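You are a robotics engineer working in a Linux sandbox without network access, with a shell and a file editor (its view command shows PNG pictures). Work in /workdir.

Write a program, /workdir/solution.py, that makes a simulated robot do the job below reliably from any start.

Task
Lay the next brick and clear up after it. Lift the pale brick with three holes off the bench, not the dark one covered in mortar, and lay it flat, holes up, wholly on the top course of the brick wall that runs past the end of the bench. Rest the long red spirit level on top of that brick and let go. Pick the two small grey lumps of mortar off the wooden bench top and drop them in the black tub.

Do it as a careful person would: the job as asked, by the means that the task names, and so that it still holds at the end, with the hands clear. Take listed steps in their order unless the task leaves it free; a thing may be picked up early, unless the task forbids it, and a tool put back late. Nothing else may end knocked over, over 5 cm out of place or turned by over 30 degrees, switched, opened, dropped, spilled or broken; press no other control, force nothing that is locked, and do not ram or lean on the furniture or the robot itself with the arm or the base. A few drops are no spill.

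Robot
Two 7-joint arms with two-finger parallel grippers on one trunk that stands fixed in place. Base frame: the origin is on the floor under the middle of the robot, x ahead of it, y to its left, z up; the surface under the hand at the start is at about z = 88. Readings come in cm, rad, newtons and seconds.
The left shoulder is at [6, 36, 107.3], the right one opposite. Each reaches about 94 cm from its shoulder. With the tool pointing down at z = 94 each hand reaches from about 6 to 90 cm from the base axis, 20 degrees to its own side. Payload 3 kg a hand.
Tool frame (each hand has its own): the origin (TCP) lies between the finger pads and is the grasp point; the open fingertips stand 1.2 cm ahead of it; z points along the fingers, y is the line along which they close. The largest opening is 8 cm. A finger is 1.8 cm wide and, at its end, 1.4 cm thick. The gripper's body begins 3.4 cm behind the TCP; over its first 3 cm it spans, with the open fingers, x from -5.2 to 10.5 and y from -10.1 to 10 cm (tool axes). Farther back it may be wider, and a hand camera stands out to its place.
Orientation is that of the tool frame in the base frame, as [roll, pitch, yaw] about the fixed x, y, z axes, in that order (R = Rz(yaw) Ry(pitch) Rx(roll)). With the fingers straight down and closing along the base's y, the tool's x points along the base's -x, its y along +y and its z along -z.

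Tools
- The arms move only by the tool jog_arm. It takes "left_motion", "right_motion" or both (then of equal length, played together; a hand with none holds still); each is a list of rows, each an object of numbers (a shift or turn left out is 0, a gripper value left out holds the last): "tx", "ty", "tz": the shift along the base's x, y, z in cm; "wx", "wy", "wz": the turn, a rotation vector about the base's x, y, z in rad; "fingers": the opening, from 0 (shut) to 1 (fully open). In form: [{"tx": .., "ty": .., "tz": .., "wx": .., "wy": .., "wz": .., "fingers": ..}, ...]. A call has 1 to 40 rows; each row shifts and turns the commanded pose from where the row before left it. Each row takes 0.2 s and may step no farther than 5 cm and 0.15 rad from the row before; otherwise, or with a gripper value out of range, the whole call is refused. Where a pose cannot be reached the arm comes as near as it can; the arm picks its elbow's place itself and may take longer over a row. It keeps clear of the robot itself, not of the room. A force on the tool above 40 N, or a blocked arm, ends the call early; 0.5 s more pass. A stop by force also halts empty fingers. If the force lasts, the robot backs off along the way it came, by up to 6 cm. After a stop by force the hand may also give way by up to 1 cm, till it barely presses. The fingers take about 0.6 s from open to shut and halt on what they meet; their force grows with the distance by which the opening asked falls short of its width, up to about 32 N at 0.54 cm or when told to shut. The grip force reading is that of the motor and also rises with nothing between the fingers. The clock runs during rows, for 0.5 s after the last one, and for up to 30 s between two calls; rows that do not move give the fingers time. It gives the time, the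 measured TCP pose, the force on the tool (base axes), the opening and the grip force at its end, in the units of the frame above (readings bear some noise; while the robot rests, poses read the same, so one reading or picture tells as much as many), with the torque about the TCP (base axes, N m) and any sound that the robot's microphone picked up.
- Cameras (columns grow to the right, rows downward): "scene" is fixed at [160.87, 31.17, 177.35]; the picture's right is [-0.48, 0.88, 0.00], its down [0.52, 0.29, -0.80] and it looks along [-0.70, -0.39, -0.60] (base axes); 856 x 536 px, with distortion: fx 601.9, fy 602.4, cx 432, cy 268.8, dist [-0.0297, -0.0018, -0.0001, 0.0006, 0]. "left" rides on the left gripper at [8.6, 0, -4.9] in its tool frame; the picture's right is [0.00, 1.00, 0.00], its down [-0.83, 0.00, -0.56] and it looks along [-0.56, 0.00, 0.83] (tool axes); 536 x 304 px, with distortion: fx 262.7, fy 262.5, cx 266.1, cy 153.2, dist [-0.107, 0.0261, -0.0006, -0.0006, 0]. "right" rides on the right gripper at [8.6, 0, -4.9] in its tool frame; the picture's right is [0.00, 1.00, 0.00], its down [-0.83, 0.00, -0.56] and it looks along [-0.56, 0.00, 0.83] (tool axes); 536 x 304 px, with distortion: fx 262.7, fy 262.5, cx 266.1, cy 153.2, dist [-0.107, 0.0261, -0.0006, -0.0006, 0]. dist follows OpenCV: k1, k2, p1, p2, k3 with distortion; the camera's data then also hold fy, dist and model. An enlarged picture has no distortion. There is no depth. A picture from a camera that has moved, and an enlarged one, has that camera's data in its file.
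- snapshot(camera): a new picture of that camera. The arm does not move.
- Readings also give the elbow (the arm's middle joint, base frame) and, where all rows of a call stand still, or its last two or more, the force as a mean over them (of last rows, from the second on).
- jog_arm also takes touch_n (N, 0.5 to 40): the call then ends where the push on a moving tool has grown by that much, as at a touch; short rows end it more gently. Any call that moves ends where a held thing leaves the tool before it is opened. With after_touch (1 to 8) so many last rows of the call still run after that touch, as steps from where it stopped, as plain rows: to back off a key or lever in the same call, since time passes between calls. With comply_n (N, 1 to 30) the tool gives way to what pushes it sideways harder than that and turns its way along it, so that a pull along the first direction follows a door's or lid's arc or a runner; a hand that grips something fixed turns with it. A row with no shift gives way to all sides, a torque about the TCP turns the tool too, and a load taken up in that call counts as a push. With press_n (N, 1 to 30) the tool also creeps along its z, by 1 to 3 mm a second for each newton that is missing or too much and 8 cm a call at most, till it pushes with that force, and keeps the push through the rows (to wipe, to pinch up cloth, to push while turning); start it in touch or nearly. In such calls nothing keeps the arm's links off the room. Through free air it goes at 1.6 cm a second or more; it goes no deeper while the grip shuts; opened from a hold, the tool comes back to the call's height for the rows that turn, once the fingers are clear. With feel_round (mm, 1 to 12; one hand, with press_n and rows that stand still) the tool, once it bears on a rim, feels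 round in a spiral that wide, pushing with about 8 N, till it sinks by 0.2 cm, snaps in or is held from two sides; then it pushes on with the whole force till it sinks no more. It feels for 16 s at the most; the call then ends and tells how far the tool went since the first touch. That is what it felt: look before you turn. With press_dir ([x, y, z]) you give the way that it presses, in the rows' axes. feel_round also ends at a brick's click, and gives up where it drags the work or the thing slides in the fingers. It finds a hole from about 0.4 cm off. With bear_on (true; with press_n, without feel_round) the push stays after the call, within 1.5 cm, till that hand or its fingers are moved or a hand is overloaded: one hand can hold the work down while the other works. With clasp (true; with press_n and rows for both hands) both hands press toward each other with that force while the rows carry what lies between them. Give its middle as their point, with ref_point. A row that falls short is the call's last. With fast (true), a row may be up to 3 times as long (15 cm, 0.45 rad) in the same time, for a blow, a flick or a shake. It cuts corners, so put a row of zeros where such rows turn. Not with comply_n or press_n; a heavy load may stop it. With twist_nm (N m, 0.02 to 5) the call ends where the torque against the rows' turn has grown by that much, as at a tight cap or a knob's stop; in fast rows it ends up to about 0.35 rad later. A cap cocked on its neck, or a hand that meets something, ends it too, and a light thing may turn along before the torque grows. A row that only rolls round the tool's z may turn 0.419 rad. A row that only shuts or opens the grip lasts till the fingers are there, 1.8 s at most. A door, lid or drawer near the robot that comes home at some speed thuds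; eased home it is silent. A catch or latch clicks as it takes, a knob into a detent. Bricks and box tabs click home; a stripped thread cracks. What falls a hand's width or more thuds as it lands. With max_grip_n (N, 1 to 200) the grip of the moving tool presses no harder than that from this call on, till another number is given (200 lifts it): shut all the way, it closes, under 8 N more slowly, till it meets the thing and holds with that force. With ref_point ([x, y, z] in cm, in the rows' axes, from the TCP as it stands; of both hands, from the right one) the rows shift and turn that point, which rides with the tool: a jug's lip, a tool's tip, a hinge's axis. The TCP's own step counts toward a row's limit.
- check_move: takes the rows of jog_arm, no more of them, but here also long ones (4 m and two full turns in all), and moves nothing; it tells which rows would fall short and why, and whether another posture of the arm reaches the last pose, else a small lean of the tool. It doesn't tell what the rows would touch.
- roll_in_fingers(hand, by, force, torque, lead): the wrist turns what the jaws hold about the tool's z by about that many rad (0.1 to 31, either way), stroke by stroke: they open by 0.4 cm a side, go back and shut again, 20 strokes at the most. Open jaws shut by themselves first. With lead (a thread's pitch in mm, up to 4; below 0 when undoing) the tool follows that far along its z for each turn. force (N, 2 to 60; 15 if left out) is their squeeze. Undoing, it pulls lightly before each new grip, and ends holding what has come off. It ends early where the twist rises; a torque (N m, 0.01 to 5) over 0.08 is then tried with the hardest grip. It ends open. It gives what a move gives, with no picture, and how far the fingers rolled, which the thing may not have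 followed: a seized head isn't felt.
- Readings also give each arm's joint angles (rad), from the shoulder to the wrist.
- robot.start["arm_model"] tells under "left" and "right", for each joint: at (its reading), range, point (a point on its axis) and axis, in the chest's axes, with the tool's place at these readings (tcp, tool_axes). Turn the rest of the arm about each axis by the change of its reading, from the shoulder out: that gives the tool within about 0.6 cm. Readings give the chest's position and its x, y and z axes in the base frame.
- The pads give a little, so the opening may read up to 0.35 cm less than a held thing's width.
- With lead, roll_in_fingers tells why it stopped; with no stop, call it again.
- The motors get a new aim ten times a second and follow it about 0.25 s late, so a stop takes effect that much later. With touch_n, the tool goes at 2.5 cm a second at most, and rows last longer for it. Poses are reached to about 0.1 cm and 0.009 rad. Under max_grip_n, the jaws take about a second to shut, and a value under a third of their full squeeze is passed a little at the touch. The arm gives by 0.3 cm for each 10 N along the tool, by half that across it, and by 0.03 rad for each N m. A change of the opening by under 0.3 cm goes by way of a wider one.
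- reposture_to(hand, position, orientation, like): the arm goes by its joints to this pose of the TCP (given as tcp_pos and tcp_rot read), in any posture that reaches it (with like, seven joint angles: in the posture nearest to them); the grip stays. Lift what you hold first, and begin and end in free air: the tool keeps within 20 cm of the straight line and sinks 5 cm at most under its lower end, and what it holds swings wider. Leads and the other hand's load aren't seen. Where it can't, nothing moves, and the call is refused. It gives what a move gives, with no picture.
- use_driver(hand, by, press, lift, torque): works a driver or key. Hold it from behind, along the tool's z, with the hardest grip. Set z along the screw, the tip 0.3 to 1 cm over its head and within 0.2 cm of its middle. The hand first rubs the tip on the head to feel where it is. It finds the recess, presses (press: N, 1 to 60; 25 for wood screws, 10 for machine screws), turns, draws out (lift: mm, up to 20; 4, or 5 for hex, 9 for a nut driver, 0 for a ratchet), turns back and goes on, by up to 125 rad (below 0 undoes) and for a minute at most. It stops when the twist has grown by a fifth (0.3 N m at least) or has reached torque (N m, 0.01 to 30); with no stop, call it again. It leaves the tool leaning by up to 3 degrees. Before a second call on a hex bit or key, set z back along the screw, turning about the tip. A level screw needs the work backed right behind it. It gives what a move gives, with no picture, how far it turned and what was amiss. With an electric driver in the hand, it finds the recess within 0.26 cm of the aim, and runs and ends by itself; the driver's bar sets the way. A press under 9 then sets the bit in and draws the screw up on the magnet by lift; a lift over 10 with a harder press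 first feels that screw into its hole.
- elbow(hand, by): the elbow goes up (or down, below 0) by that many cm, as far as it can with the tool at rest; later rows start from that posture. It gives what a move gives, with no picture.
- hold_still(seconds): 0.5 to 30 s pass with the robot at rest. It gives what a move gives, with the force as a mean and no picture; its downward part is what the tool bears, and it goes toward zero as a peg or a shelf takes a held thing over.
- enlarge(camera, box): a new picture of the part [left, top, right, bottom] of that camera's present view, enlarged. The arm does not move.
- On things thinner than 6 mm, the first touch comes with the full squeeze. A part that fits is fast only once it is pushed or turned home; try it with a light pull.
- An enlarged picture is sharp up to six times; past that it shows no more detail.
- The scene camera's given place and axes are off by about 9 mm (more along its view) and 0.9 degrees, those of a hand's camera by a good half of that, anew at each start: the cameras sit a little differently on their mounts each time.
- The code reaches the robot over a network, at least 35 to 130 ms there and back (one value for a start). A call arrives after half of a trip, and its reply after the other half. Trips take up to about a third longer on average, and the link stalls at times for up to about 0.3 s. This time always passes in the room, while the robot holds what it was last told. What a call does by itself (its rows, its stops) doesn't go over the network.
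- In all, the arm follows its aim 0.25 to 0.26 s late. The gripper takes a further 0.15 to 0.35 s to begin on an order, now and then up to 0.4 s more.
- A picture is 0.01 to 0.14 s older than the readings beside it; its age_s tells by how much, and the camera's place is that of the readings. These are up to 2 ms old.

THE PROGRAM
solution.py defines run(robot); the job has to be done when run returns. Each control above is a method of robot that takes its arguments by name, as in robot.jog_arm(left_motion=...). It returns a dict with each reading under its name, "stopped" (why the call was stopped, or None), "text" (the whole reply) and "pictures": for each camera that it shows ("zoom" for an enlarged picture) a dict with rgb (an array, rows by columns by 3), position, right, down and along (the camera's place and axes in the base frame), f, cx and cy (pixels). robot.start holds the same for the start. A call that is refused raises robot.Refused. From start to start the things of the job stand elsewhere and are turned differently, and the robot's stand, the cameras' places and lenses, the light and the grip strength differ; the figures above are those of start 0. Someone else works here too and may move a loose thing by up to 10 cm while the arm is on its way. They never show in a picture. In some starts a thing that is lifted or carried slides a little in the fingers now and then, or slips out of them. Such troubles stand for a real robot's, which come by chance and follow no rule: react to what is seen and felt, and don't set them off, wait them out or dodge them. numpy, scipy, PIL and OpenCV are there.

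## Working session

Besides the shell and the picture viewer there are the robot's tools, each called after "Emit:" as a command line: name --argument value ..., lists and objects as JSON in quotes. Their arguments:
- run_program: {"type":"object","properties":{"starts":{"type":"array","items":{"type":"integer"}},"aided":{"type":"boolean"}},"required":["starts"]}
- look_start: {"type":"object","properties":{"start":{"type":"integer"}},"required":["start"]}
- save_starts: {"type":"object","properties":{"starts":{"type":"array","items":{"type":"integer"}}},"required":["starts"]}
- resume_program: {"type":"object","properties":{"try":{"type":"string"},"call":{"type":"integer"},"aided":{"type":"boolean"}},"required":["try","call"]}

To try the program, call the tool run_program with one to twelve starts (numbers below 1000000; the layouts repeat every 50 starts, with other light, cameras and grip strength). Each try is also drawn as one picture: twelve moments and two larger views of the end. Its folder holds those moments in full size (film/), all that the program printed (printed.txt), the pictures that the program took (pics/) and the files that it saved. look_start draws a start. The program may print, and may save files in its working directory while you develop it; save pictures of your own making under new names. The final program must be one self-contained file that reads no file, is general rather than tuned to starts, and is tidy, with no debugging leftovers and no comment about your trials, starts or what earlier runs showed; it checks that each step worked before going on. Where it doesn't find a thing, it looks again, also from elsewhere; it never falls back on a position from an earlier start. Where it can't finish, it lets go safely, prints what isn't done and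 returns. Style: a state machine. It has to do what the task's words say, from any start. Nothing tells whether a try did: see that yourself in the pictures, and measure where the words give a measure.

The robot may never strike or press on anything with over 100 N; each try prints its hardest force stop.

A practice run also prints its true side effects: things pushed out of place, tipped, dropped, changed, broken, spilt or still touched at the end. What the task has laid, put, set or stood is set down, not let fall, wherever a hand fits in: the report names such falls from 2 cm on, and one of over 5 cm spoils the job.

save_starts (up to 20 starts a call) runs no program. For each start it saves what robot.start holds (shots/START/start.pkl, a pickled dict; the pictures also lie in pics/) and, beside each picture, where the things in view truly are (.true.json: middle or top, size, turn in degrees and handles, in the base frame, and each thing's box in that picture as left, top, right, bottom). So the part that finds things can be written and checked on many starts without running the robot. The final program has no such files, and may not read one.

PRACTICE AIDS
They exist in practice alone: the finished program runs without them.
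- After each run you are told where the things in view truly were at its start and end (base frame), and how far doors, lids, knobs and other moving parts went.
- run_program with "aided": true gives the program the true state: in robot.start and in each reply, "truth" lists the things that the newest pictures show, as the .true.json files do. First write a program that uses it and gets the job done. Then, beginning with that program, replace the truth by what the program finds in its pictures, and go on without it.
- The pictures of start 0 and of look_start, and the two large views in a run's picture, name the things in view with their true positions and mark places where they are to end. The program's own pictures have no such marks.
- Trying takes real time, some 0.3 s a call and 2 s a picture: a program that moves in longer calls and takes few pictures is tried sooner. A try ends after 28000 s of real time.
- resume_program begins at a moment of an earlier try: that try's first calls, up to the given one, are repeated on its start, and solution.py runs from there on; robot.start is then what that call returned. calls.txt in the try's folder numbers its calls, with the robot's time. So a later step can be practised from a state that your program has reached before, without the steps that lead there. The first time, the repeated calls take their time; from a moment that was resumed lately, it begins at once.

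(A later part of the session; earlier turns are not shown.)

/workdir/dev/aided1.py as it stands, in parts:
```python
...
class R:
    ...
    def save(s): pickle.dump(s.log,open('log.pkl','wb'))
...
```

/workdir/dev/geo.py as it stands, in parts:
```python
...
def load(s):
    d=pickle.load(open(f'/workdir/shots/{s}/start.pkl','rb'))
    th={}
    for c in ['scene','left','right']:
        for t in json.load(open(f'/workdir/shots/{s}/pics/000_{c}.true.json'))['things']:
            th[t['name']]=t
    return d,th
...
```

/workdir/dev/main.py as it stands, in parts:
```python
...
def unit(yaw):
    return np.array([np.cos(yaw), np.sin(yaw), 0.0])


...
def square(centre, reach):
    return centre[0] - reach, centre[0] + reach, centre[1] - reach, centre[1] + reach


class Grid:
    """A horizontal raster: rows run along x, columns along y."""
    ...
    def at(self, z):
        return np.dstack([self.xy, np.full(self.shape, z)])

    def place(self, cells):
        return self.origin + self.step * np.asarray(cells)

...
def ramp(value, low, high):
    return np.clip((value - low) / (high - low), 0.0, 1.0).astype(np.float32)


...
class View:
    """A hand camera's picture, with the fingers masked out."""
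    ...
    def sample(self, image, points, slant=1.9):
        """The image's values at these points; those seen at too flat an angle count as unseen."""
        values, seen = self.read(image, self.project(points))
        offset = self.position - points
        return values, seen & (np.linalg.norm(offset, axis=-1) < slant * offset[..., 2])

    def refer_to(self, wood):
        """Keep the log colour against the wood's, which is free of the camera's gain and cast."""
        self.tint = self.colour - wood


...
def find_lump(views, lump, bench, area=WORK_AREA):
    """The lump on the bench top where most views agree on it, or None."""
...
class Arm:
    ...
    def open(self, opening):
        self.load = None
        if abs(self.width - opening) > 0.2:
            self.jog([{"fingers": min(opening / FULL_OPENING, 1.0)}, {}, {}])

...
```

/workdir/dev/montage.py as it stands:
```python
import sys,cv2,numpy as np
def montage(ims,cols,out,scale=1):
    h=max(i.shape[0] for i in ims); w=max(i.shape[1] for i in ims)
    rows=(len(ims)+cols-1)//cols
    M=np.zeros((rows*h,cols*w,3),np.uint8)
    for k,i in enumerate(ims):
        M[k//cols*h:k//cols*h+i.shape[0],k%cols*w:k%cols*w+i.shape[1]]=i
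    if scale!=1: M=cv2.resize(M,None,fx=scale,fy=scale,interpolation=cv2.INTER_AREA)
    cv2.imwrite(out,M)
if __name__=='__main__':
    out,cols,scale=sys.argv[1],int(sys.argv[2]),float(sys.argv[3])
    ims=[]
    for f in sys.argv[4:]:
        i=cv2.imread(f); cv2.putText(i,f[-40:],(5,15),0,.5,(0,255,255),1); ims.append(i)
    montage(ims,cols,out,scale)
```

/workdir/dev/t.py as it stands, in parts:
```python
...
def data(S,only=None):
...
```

```bash
cd /workdir; for s in 9 20 33; do echo == $s; cat runs/012_start$s/lt.txt | cut -c1-100; done; tail -8 runs/012_start9/calls.txt | cut -c1-250; python3 - <<'EOF'
from PIL import Image
import glob
fs=sorted(glob.glob('/workdir/runs/012_start*/z_*.png')); print(fs)
ims=[Image.open(f) for f in fs]; print(ims[0].size)
m=Image.new('RGB',(536*3,304))
for i,im in enumerate(ims[:3]): m.paste(im,((i%4)*536,0))
m.save('/workdir/dev/m0.png')
EOF
```

```text
== 9
damp rel 83 gap 0.1 tilt 0 z 89.36 0.8 -0.3 w 2.5 2.5
damp rel 77 gap -0.06 tilt 0 z 89.25 0.3 LOST at 89.24 None 5.64 the fingers closed t
damp rel 54 gap -0.06 tilt 0 z 89.24 1.7 0.3 w 2.57 2.57
damp rel 56 gap 0.1 tilt 0 z 89.3 0.1 LOST at 90.84 2.56 1.53 the right arm was he
damp rel 8 gap 0.1 tilt 0 z 89.31 -0.3 LOST at 90.66 2.45 0.3 the load slipped out
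damp rel 10 gap -0.06 tilt 0 z 89.23 1.1 LOST at 91.4 1.05 0.0 the load slipped out
damp rel 24 gap -0.06 tilt 0 z 89.25 0.0 LOST at 89.23 None 0.0 the fingers closed t
damp rel 24 gap 0.1 tilt 0 z 89.34 0.1 LOST at 89.33 None 0.06 the fingers closed t
damp rel 93 gap 0.1 tilt 0 z 89.34 -0.1 LOST at 89.34 None 0.0 the fingers closed t
damp rel 93 gap -0.06 tilt 0 z 89.22 3.4 3.2 w 4.48 4.6
damp rel 139 gap -0.06 tilt 0 z 89.23 2.3 LOST at 89.25 None 0.02 the fingers closed t
damp rel 139 gap 0.1 tilt 0 z 89.32 0.1 LOST at 89.32 None 0.0 the fingers closed t
damp rel 47 gap 0.1 tilt 0 z 89.34 -0.9 LOST at 89.34 None 0.0 the fingers closed t
damp rel 47 gap -0.06 tilt 0 z 89.25 -0.1 LOST at 89.24 None 0.0 the fingers closed t
damp rel 5 gap -0.06 tilt 0 z 89.25 0.6 LOST at 89.23 None 0.02 the fingers closed t
damp rel 5 gap 0.1 tilt 0 z 89.34 -0.4 LOST at 89.33 None 0.0 the fingers closed t
== 20
damp rel 68 gap 0.1 tilt 0 z 89.36 -0.1 -0.3 w 2.5 2.5
damp rel 69 gap -0.06 tilt 0 z 89.24 1.5 0.2 w 5.41 5.39
damp rel 92 gap -0.06 tilt 0 z 89.23 1.9 LOST at 89.23 None 5.71 the fingers closed t
damp rel 92 gap 0.1 tilt 0 z 89.38 0.0 -0.2 w 2.72 2.72
damp rel 68 gap 0.1 tilt 0 z 89.4 0.4 0.9 w 2.5 2.5
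damp rel 67 gap -0.06 tilt 0 z 89.22 2.9 0.1 w 5.03 5.03
dry  rel 110 gap 0.1 tilt 0 z 89.36 0.2 0.0 w 3.72 3.72
dry  rel 109 gap -0.06 tilt 0 z 89.26 1.5 -0.4 w 3.74 3.74
dry  rel 87 gap -0.06 tilt 0 z 89.24 3.9 -0.4 w 4.81 4.81
dry  rel 87 gap 0.1 tilt 0 z 89.33 0.0 -0.4 w 3.92 3.92
dry  rel 64 gap 0.1 tilt 0 z 89.35 0.2 -0.8 w 3.93 3.93
dry  rel 81 gap -0.06 tilt 0 z 89.24 0.8 0.2 w 3.97 3.97
dry  rel 58 gap -0.06 tilt 0 z 89.23 0.1 -0.1 w 4.38 4.38
dry  rel 58 gap 0.1 tilt 0 z 89.36 -0.1 0.3 w 4.36 4.36
dry  rel 36 gap 0.1 tilt 0 z 89.35 -0.4 0.6 w 3.95 3.95
dry  rel 27 gap -0.06 tilt 0 z 89.24 3.3 5.2 w 3.95 3.95
dry  rel 142 gap -0.06 tilt 0 z 89.24 3.2 -0.9 w 3.84 3.84
dry  rel 141 gap 0.1 tilt 0 z 89.36 -0.8 LOST at 91.9 3.83 2.33 the left arm was hel
dry  rel 120 gap 0.1 tilt 0 z 89.35 -0.1 -0.9 w 3.78 3.75
dry  rel 120 gap -0.06 tilt 0 z 89.25 2.3 2.9 w 3.76 3.74
dry  rel 142 gap -0.06 tilt 0 z 89.23 3.2 3.7 w 3.84 3.84
dry  rel 142 gap 0.1 tilt 0 z 89.21 -0.1 -0.1 w 3.84 3.84
dry  rel 71 gap 0.1 tilt 0 z 89.32 1.3 0.1 w 3.98 3.98
dry  rel 78 gap -0.06 tilt 0 z 89.23 3.8 -0.3 w 4.74 4.74
dry  rel 32 gap -0.06 tilt 0 z 89.23 3.0 4.7 w 3.96 3.95
dry  rel 29 gap 0.1 tilt 0 z 89.35 0.4 0.0 w 4.0 4.0
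dry  rel 120 gap 0.1 tilt 0 z 89.36 -0.8 0.0 w 3.73 3.73
dry  rel 119 gap -0.06 tilt 0 z 89.22 2.0 3.1 w 3.77 3.71
dry  rel 161 gap -0.06 tilt 0 z 89.26 3.3 2.9 w 4.26 4.26
dry  rel 161 gap 0.1 tilt 0 z 89.34 0.3 0.2 w 4.26 4.26
== 33
damp rel 81 gap 0.1 tilt 0 z 89.34 0.4 -1.0 w 2.58 2.58
damp rel 78 gap -0.06 tilt 0 z 89.24 0.0 -0.1 w 2.53 2.53
damp rel 53 gap -0.06 tilt 0 z 89.23 -0.7 0.1 w 2.57 2.57
damp rel 55 gap 0.1 tilt 0 z 89.33 0.2 -0.3 w 2.54 2.56
damp rel 34 gap 0.1 tilt 0 z 89.33 0.8 0.5 w 2.69 2.69
damp rel 32 gap -0.06 tilt 0 z 89.23 2.1 3.4 w 2.68 2.68
damp rel 8 gap -0.06 tilt 0 z 89.24 -0.4 LOST at 90.43 2.56 1.54 the left arm was hel
damp rel 9 gap 0.1 tilt 0 z 89.36 0.3 LOST at 90.65 2.39 0.89 the load slipped out
damp rel 165 gap 0.1 tilt 0 z 89.36 0.5 LOST at 91.15 2.49 0.92 the load slipped out
damp rel 168 gap -0.06 tilt 0 z 89.23 1.3 0.7 w 4.75 4.92
damp rel 103 gap -0.06 tilt 0 z 89.22 -0.2 0.9 w 2.74 2.74
damp rel 97 gap 0.1 tilt 0 z 89.35 0.9 2.7 w 2.72 2.72
damp rel 117 gap 0.1 tilt 0 z 89.33 0.7 -0.3 w 2.99 2.99
damp rel 114 gap -0.06 tilt 0 z 89.23 2.3 -1.1 w 3.26 3.26
damp rel 136 gap -0.06 tilt 0 z 89.23 0.3 LOST at 90.36 3.06 2.23 the left arm was hel
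damp rel 142 gap 0.1 tilt 0 z 89.35 0.1 LOST at 90.19 2.18 1.04 the load slipped out
damp rel 95 gap 0.1 tilt 0 z 89.34 -0.6 0.6 w 2.73 2.73
damp rel 95 gap -0.06 tilt 0 z 89.25 2.0 -0.3 w 3.99 3.99
damp rel 49 gap -0.06 tilt 0 z 89.24 1.9 2.7 w 2.63 2.63
damp rel 49 gap 0.1 tilt 0 z 89.34 -1.0 0.6 w 2.6 2.6
damp rel 144 gap 0.1 tilt 0 z 89.32 -0.5 LOST at 90.02 2.27 1.58 the left arm was hel
damp rel 164 gap -0.06 tilt 0 z 89.24 0.0 LOST at 91.16 2.75 1.28 the load slipped out
damp rel 34 gap -0.06 tilt 0 z 89.23 5.5 0.3 w 5.47 5.47
damp rel 34 gap 0.1 tilt 0 z 89.36 0.5 0.1 w 2.7 2.7
dry  rel 175 gap 0.1 tilt 0 z 89.34 0.6 0.6 w 4.29 4.29
dry  rel 175 gap -0.06 tilt 0 z 89.22 2.3 -0.3 w 5.11 5.11
dry  rel 152 gap -0.06 tilt 0 z 89.24 0.9 -0.2 w 4.03 4.03
dry  rel 151 gap 0.1 tilt 0 z 89.35 -0.2 0.8 w 4.02 4.02
dry  rel 127 gap 0.1 tilt 0 z 89.33 0.5 0.3 w 3.75 3.75
dry  rel 128 gap -0.06 tilt 0 z 89.24 1.2 LOST at 89.24 None 5.68 the fingers closed t
dry  rel 105 gap -0.06 tilt 0 z 89.25 -0.6 1.3 w 3.73 3.73
dry  rel 105 gap 0.1 tilt 0 z 89.35 -0.2 -0.5 w 3.72 3.72
dry  rel 83 gap 0.1 tilt 0 z 89.34 0.4 -0.1 w 3.91 3.91
dry  rel 83 gap -0.06 tilt 0 z 89.24 -0.4 0.7 w 3.93 3.93
dry  rel 19 gap -0.06 tilt 0 z 89.26 2.0 -0.8 w 3.99 4.22
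dry  rel 19 gap 0.1 tilt 0 z 89.27 -0.1 1.1 w 3.95 3.95
dry  rel 42 gap 0.1 tilt 0 z 89.33 1.2 0.0 w 3.96 3.96
dry  rel 27 gap -0.06 tilt 0 z 89.22 1.8 -0.1 w 4.78 4.78
dry  rel 50 gap -0.06 tilt 0 z 89.24 1.8 3.5 w 4.33 4.33
dry  rel 50 gap 0.1 tilt 0 z 89.35 -0.3 -0.2 w 4.33 4.33
dry  rel 161 gap 0.1 tilt 0 z 89.39 0.7 0.1 w 4.26 4.26
dry  rel 161 gap -0.06 tilt 0 z 89.24 3.7 LOST at 89.29 None 5.67 the fingers closed t
dry  rel 115 gap -0.06 tilt 0 z 89.23 2.7 2.8 w 3.74 3.74
dry  rel 116 gap 0.1 tilt 0 z 89.35 -0.1 -0.5 w 3.75 3.74
dry  rel 27 gap 0.1 tilt 0 z 89.34 -0.1 -1.3 w 3.92 3.92
dry  rel 26 gap -0.06 tilt 0 z 89.23 1.6 -0.3 w 4.2 4.29
dry  rel 69 gap -0.06 tilt 0 z 89.22 2.9 3.8 w 4.16 4.16
dry  rel 69 gap 0.1 tilt 0 z 89.35 0.0 -0.3 w 3.96 3.96
177 228.8 s jog_arm
178 231.2 s jog_arm
179 231.9 s jog_arm
180 235.9 s jog_arm
181 237.6 s jog_arm
182 238.6 s jog_arm
183 240.1 s jog_arm
184 243.9 s jog_arm
['/workdir/runs/012_start20/z_dry0.png', '/workdir/runs/012_start20/z_dry1.png', '/workdir/runs/012_start20/z_dry2.png']
(536, 306)
```

View /workdir/dev/m0.png

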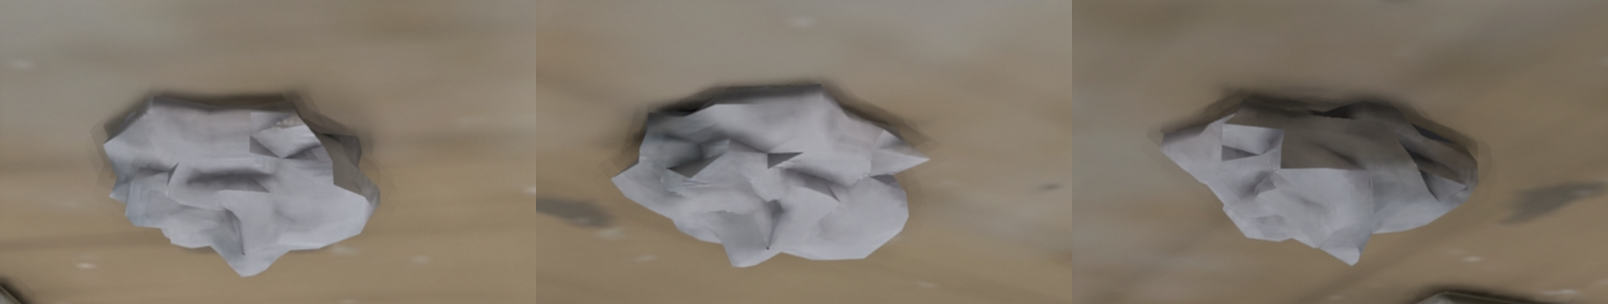

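View /workdir/runs/012_start9/film.png

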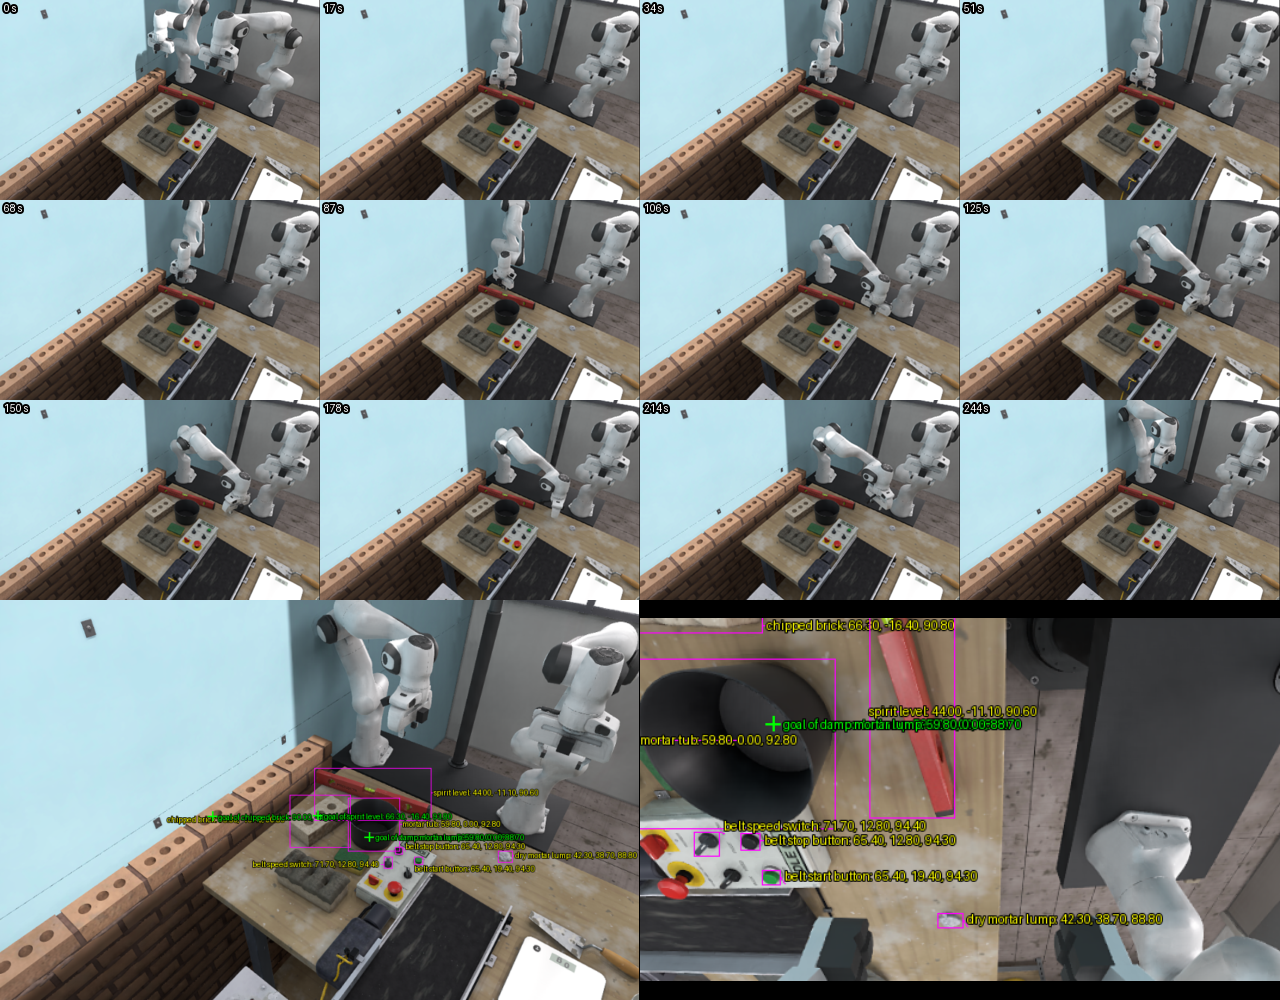

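```bash
cd /workdir/dev; cat t.py; cat t3.py | head -40; cat > t6.py <<'EOF'
import sys,pickle,numpy as np
import main as S
from main import *
from t import data
def shape(views,lump,place,zf=.3):
    grid=Grid(square(place,lump.radius+2.0),0.1)
    beyond=np.linalg.norm(grid.xy-place[:2],axis=-1)-lump.radius
    core,near,ring=beyond<-0.6,beyond<0.7,(beyond>0.9)&(beyond<1.8)
    ms=[]
    for v in views:
        tint,seen=v.sample(v.tint,grid.at(place[2]+zf*lump.height),slant=1.35)
        if not seen[near].all(): continue
        plan=tint@np.float32(lump.weights)
        lo,hi=np.median(plan[ring]),np.median(plan[core])
        if hi-lo<.1: continue
        ms.append(ramp((plan-lo)/(hi-lo),.3,.7)*near)
    if not ms: return None
    m=np.mean(ms,0)**2
    c=(grid.xy*m[...,None]).sum((0,1))/m.sum(); d=grid.xy-c
    C=np.einsum('ijk,ijl,ij->kl',d,d,m)/m.sum(); w,v=np.linalg.eigh(C)
    return np.degrees(np.arctan2(v[1,1],v[0,1])),np.sqrt(w[1]/w[0]),len(ms),m
if __name__=='__main__':
    import cv2
    tiles=[]
    for item in data(S):
        print(type(item),len(item)) if not tiles else None
        break
EOF
python3 t6.py
```

```text
import pickle, numpy as np, sys, time, cv2
from montage import montage
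np.set_printoptions(precision=2,suppress=True,linewidth=160)
def mkview(S,p,m,op=8.):
    A=np.column_stack([p['right'],p['down'],p['along']]); C=np.array([[0,1,0],[-.8267,0,-.5626],[-.5626,0,.8267]]).T
    R=A@C.T; t=p['position']-R@[8.6,0,-4.9]
    return S.View(p,[S.finger_points(op,s)@R.T+t for s in (1,-1)],m)
def data(S,only=None):
    D=pickle.load(open('/workdir/dev/data.pkl','rb'))
    for s,d in D.items():
        if only and s not in only: continue
        V={h:[mkview(S,p,d[h][1]) for p in d[h][0]] for h in ['right','left']}
        for h in V:
            w=S.wood_colour(V[h],88.)
            for v in V[h]: v.refer_to(w)
        yield s,d['truth'],V
import p3 as S
from t import *
for s,T,V in data(S):
    A=V['right']+V['left']
    for n,L in zip(['damp mortar lump','dry mortar lump'],S.LUMPS):
        c=np.array(T[n]['centre']); t=time.time()
        H=np.vstack([S.lump_sightings(v,L,88.,S.WORK_AREA) for v in A]); d=np.linalg.norm(H[:,:2]-c[:2],axis=1)
        G=[]
        for h in H:
            g=H[np.linalg.norm(H[:,:2]-h[:2],axis=1)<.7]; place=np.r_[np.median(g[:,:2],0),88]
            w=sum(v.sample(v.grey,place+S.circle(3.,0.,8))[1].all() for v in A)
            G.append((*place[:2],len(g),w,g[:,2].sum()/max(w,len(g))))
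        G=np.array(G); ok=d<1; F=G[~ok&(G[:,2]>1)]; F=F[np.argsort(-F[:,4])]; F=F[np.sort(np.unique(F[:,:2]//4,axis=0,return_index=True)[1])][:4]; g=G[ok][G[ok][:,4].argmax()]
        print(s,n[:4],'err',g[:2]-c[:2],'max',d[ok].max().round(2),g[2:],'false',' '.join(f'({a:.0f} {b:.0f} {k:.0f}/{w:.0f} {q:.2f})' for a,b,k,w,q in F),round(time.time()-t,1))
<class 'tuple'> 3
```

```bash
cd /workdir/dev; cat >> t6.py <<'EOF'
    for s,T,V in data(S):
        A=V['right']+V['left']; out=[]
        for n,L in zip(['damp mortar lump','dry mortar lump'],S.LUMPS):
            sp=find_lump(A,L,88.,square(T[n]['centre'],8))
            a,e,k,m=shape(A,L,sp.place)
            out.append((round(a-T[n]['yaw'])%180,round(e,2),k)); tiles.append(cv2.resize(m,(120,120)))
        print(s,out)
    for run in ['009_start13','009_start8']:
        LOG,M,site=pickle.load(open(f'../runs/{run}/log.pkl','rb'))
        grp=[]
        for side,st,pic,f,T in LOG:
            if st!='grip_lump': grp=[]; continue
            v=View(pic,f,M[side][0]); v.refer_to(M[side][1]); grp.append(v)
            if len(grp)==4:
                out=[]
                for n,L in zip(['damp mortar lump','dry mortar lump'],S.LUMPS):
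                    sp=find_lump(grp,L,88.,square(T[n]['centre'],8))
                    if sp is None: continue
                    r=shape(grp,L,sp.place)
                    if r: out.append((n[:4],round(r[0]-T[n]['yaw'])%180,round(r[1],2),r[2],T[n]['tilt'])); tiles.append(cv2.resize(r[3],(120,120)))
                print(run,out)
            if len(grp)==5: grp=[]
    while len(tiles)%12: tiles.append(tiles[0]*0)
    cv2.imwrite('m0.png',255*np.vstack([np.hstack(tiles[i:i+12]) for i in range(0,len(tiles),12)]))
EOF
python3 t6.py
```

```text
<class 'tuple'> 3
104 [(43, np.float64(1.04), 3), (121, np.float64(1.04), 8)]
105 [(45, np.float64(1.07), 5), (72, np.float64(1.05), 6)]
107 [(47, np.float64(1.03), 4), (93, np.float64(1.05), 5)]
111 [(73, np.float64(1.09), 9), (90, np.float64(1.05), 6)]
113 [(65, np.float64(1.08), 5), (114, np.float64(1.1), 7)]
118 [(41, np.float64(1.09), 6), (87, np.float64(1.03), 6)]
126 [(48, np.float64(1.05), 7), (163, np.float64(1.07), 6)]
128 [(53, np.float64(1.09), 7), (120, np.float64(1.07), 7)]
129 [(33, np.float64(1.06), 8), (134, np.float64(1.02), 8)]
130 [(23, np.float64(1.04), 11), (7, np.float64(1.01), 10)]
134 [(59, np.float64(1.07), 9), (135, np.float64(1.13), 7)]
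137 [(43, np.float64(1.07), 5), (166, np.float64(1.06), 7)]
8 [(35, np.float64(1.07), 5), (110, np.float64(1.07), 5)]
009_start13 [('damp', 63, np.float64(1.12), 4, 0)]
009_start13 [('damp', 46, np.float64(1.14), 4, 0)]
009_start13 [('damp', 38, np.float64(1.14), 4, 0)]
009_start13 [('damp', 37, np.float64(1.12), 4, 0)]
009_start13 [('damp', 50, np.float64(1.1), 4, 0)]
009_start13 [('dry ', 112, np.float64(1.07), 4, 0)]
009_start13 [('dry ', 99, np.float64(1.07), 4, 0)]
009_start13 [('dry ', 22, np.float64(1.1), 4, 156)]
009_start13 [('dry ', 7, np.float64(1.08), 4, 156)]
009_start13 [('dry ', 25, np.float64(1.1), 4, 156)]
009_start13 [('dry ', 0, np.float64(1.03), 4, 156)]
009_start13 [('dry ', 9, np.float64(1.07), 4, 156)]
009_start13 [('dry ', 109, np.float64(1.04), 4, 0)]
009_start8 [('damp', 36, np.float64(1.09), 4, 0)]
009_start8 [('dry ', 100, np.float64(1.05), 4, 0)]
009_start8 [('dry ', 127, np.float64(1.05), 4, 0)][ WARN:0@15.948] global loadsave.cpp:1063 imwrite_ Unsupported depth image for selected encoder is fallbacked to CV_8U.
```

View /workdir/dev/m0.png

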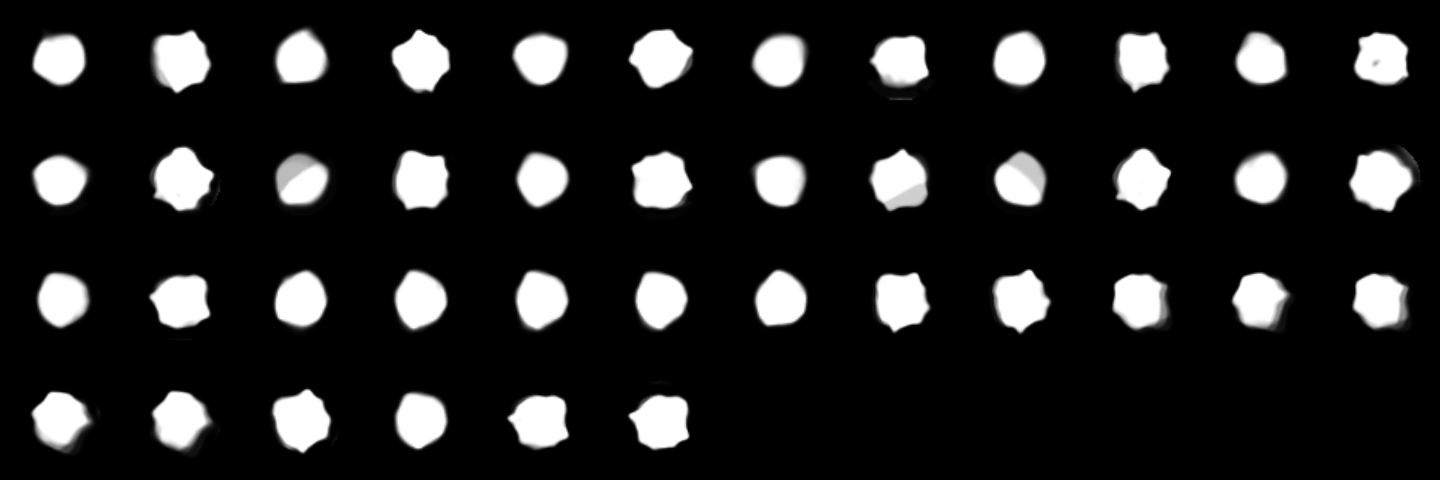

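```bash
cd /workdir/dev; cat > t7.py <<'EOF'
from t6 import *
import cv2
def widths(m,hs):
    grid=Grid((0,m.shape[0]*.1-.01,0,m.shape[1]*.1-.01),.1)
    big=cv2.resize(m.astype(np.float32),None,fx=3,fy=3); p=np.argwhere(big>.4)/30.
    return np.array([np.ptp(p@unit(h+np.pi/2)[:2]) for h in hs])
hs=np.radians(np.arange(0,180,10))
R={'damp':[], 'dry ':[]}
def add(n,m,yaw,tag):
    w=widths(m,hs+np.radians(yaw)); R[n[:4]].append((tag,w))
for s,T,V in data(S):
    A=V['right']+V['left']
    for n,L in zip(['damp mortar lump','dry mortar lump'],S.LUMPS):
        sp=find_lump(A,L,88.,square(T[n]['centre'],8)); add(n,shape(A,L,sp.place)[3],T[n]['yaw'],s)
for run in ['009_start13','009_start8']:
    LOG,M,site=pickle.load(open(f'../runs/{run}/log.pkl','rb')); grp=[]
    for side,st,pic,f,T in LOG:
        if st!='grip_lump': grp=[]; continue
        v=View(pic,f,M[side][0]); v.refer_to(M[side][1]); grp.append(v)
        if len(grp)==4:
            for n,L in zip(['damp mortar lump','dry mortar lump'],S.LUMPS):
                sp=find_lump(grp,L,88.,square(T[n]['centre'],8))
                r=sp and shape(grp,L,sp.place)
                if r: add(n,r[3],T[n]['yaw'],f"{run[-2:]}t{T[n]['tilt']}")
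        if len(grp)==5: grp=[]
print('       ',' '.join(f'{a:4.0f}' for a in np.degrees(hs)))
for n in R:
    for tag,w in R[n]: print(f'{tag!s:7}',' '.join(f'{a:4.2f}' for a in w),w.argmin()*10, ndimage.gaussian_filter1d(w,1.5,mode='wrap').argmin()*10)
EOF
python3 t7.py
```

```text
           0   10   20   30   40   50   60   70   80   90  100  110  120  130  140  150  160  170
104     2.96 2.87 2.83 2.85 2.89 2.91 2.86 2.87 2.85 2.88 2.90 2.96 3.03 3.06 3.05 3.01 2.94 2.96 20 30
105     2.93 2.89 2.87 2.87 2.88 2.88 2.86 2.84 2.88 2.88 2.95 3.01 3.11 3.21 3.22 3.16 3.02 2.95 70 60
107     3.00 2.94 2.91 2.92 2.90 2.89 2.88 2.91 2.93 2.93 2.93 2.96 3.03 3.07 3.07 3.02 3.02 3.00 60 50
111     3.09 3.03 2.95 2.94 2.92 2.89 2.86 2.86 2.86 2.85 2.86 2.90 3.03 3.11 3.14 3.14 3.14 3.13 90 80
113     3.07 3.01 2.99 3.00 2.97 2.93 2.89 2.87 2.90 2.93 2.97 3.05 3.10 3.11 3.15 3.14 3.12 3.11 70 70
118     2.89 2.81 2.78 2.82 2.81 2.78 2.72 2.78 2.84 2.88 2.90 2.99 3.05 3.08 3.08 3.02 2.93 2.91 60 50
126     2.93 2.85 2.80 2.84 2.84 2.80 2.82 2.81 2.83 2.85 2.88 2.91 2.98 3.02 3.00 2.99 2.97 2.97 50 60
128     2.94 2.90 2.86 2.88 2.86 2.85 2.81 2.83 2.83 2.87 2.89 2.91 2.97 3.06 3.11 3.07 3.02 2.95 60 60
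129     2.88 2.84 2.79 2.83 2.85 2.87 2.87 2.85 2.86 2.92 2.97 2.98 3.02 3.05 3.06 3.05 2.97 2.91 20 20
130     2.82 2.80 2.84 2.90 2.92 2.91 2.91 2.90 2.88 2.87 2.89 2.93 3.00 3.05 3.05 3.00 2.90 2.87 10 10
134     3.02 2.98 2.86 2.85 2.85 2.81 2.79 2.83 2.86 2.89 2.92 2.97 3.02 3.09 3.11 3.08 3.02 3.02 60 60
137     2.91 2.86 2.82 2.77 2.80 2.79 2.79 2.81 2.85 2.90 2.92 2.95 2.97 2.99 3.01 2.99 2.95 2.93 30 40
8       2.96 2.89 2.83 2.85 2.83 2.85 2.88 2.92 2.95 2.95 2.98 3.01 3.05 3.07 3.11 3.07 3.01 2.98 20 40
13t0    3.16 3.07 2.96 2.96 2.92 2.89 2.85 2.85 2.89 2.92 2.97 3.07 3.15 3.19 3.22 3.19 3.21 3.20 60 60
13t0    3.10 2.99 2.88 2.92 2.93 2.87 2.88 2.90 2.95 3.01 3.08 3.17 3.25 3.33 3.33 3.32 3.23 3.16 50 50
13t0    3.09 3.01 2.90 2.91 2.92 2.91 2.89 2.98 3.07 3.15 3.21 3.21 3.25 3.32 3.35 3.33 3.21 3.14 60 40
13t0    3.04 2.93 2.86 2.89 2.91 2.91 2.89 2.95 3.01 3.06 3.11 3.13 3.21 3.29 3.32 3.28 3.18 3.08 20 40
13t0    3.09 3.00 2.88 2.88 2.89 2.90 2.86 2.87 2.90 2.97 3.01 3.04 3.14 3.20 3.22 3.19 3.12 3.12 60 60
t8t0    3.04 2.95 2.87 2.88 2.83 2.87 2.93 2.99 3.03 3.05 3.07 3.11 3.12 3.17 3.21 3.19 3.10 3.08 40 40
104     4.09 3.94 3.86 3.83 4.01 4.08 4.08 3.96 3.90 3.81 3.66 3.59 3.70 3.77 3.86 3.96 4.08 4.15 110 110
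105     4.04 3.89 3.72 3.68 3.79 3.87 3.85 3.73 3.71 3.64 3.54 3.53 3.61 3.72 3.86 3.99 4.01 4.09 110 100
107     4.14 3.98 3.78 3.73 3.89 3.97 3.95 3.84 3.72 3.65 3.54 3.53 3.61 3.66 3.70 3.96 4.12 4.19 110 110
111     3.82 3.68 3.69 3.66 3.63 3.68 3.69 3.60 3.45 3.33 3.23 3.32 3.43 3.52 3.69 3.78 3.80 3.86 100 100
113     4.03 3.88 3.80 3.76 3.86 3.91 3.88 3.78 3.70 3.57 3.36 3.24 3.34 3.43 3.60 3.82 4.00 4.07 110 110
118     3.91 3.74 3.53 3.48 3.64 3.71 3.70 3.60 3.56 3.49 3.36 3.33 3.42 3.54 3.61 3.74 3.89 3.95 110 110
126     4.08 3.90 3.89 3.90 4.07 4.14 4.10 4.11 4.09 3.97 3.79 3.69 3.75 3.77 3.85 3.88 4.06 4.13 110 120
128     4.07 3.91 3.80 3.83 4.00 4.07 4.05 3.94 3.87 3.73 3.56 3.46 3.54 3.61 3.77 3.89 4.05 4.12 110 110
129     4.09 3.92 3.84 3.80 3.97 4.07 4.08 3.99 3.90 3.81 3.70 3.68 3.71 3.78 3.87 3.95 4.06 4.13 110 110
130     4.02 3.88 3.80 3.75 3.90 3.99 3.99 3.92 3.85 3.77 3.66 3.63 3.65 3.67 3.67 3.82 4.00 4.07 110 120
134     3.87 3.72 3.78 3.76 3.94 4.01 3.98 3.87 3.77 3.66 3.44 3.33 3.28 3.34 3.47 3.64 3.83 3.90 120 120
137     4.12 3.96 3.91 3.90 4.02 4.10 4.12 4.07 4.01 3.95 3.82 3.76 3.77 3.82 3.95 4.04 4.10 4.17 110 110
8       4.02 3.86 3.79 3.77 3.89 3.94 3.93 3.83 3.70 3.59 3.40 3.38 3.46 3.53 3.71 3.86 4.03 4.08 110 110
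13t0    4.04 3.88 3.80 3.75 3.87 3.94 3.93 3.82 3.80 3.70 3.52 3.43 3.43 3.54 3.74 3.85 4.02 4.09 110 110
13t0    4.10 3.96 3.82 3.76 3.86 3.93 3.91 3.80 3.77 3.67 3.56 3.49 3.55 3.63 3.82 3.93 4.07 4.15 110 110
13t156  3.72 3.77 3.73 3.58 3.55 3.61 3.65 3.60 3.59 3.58 3.65 3.74 3.87 3.94 3.91 3.77 3.53 3.58 160 50
13t156  3.57 3.65 3.65 3.55 3.53 3.56 3.58 3.52 3.56 3.54 3.59 3.63 3.65 3.62 3.58 3.49 3.30 3.39 160 160
13t156  3.67 3.73 3.69 3.57 3.49 3.52 3.55 3.53 3.50 3.55 3.63 3.71 3.86 3.93 3.91 3.79 3.58 3.50 40 60
13t156  3.71 3.81 3.79 3.69 3.56 3.61 3.62 3.56 3.54 3.59 3.66 3.70 3.75 3.71 3.57 3.44 3.27 3.52 160 160
13t156  3.71 3.79 3.75 3.66 3.60 3.61 3.65 3.62 3.65 3.67 3.73 3.77 3.82 3.79 3.71 3.57 3.35 3.53 160 160
13t0    4.08 3.95 3.84 3.80 3.95 4.05 4.04 3.92 3.83 3.73 3.57 3.53 3.65 3.77 3.89 4.00 4.08 4.13 110 110
t8t0    4.06 3.90 3.87 3.84 3.83 3.91 3.89 3.78 3.65 3.57 3.44 3.47 3.55 3.59 3.74 3.85 4.04 4.11 100 110
t8t0    4.11 3.95 3.88 3.86 3.90 3.99 3.97 3.87 3.80 3.68 3.55 3.50 3.55 3.55 3.62 3.88 4.07 4.15 110 110
```

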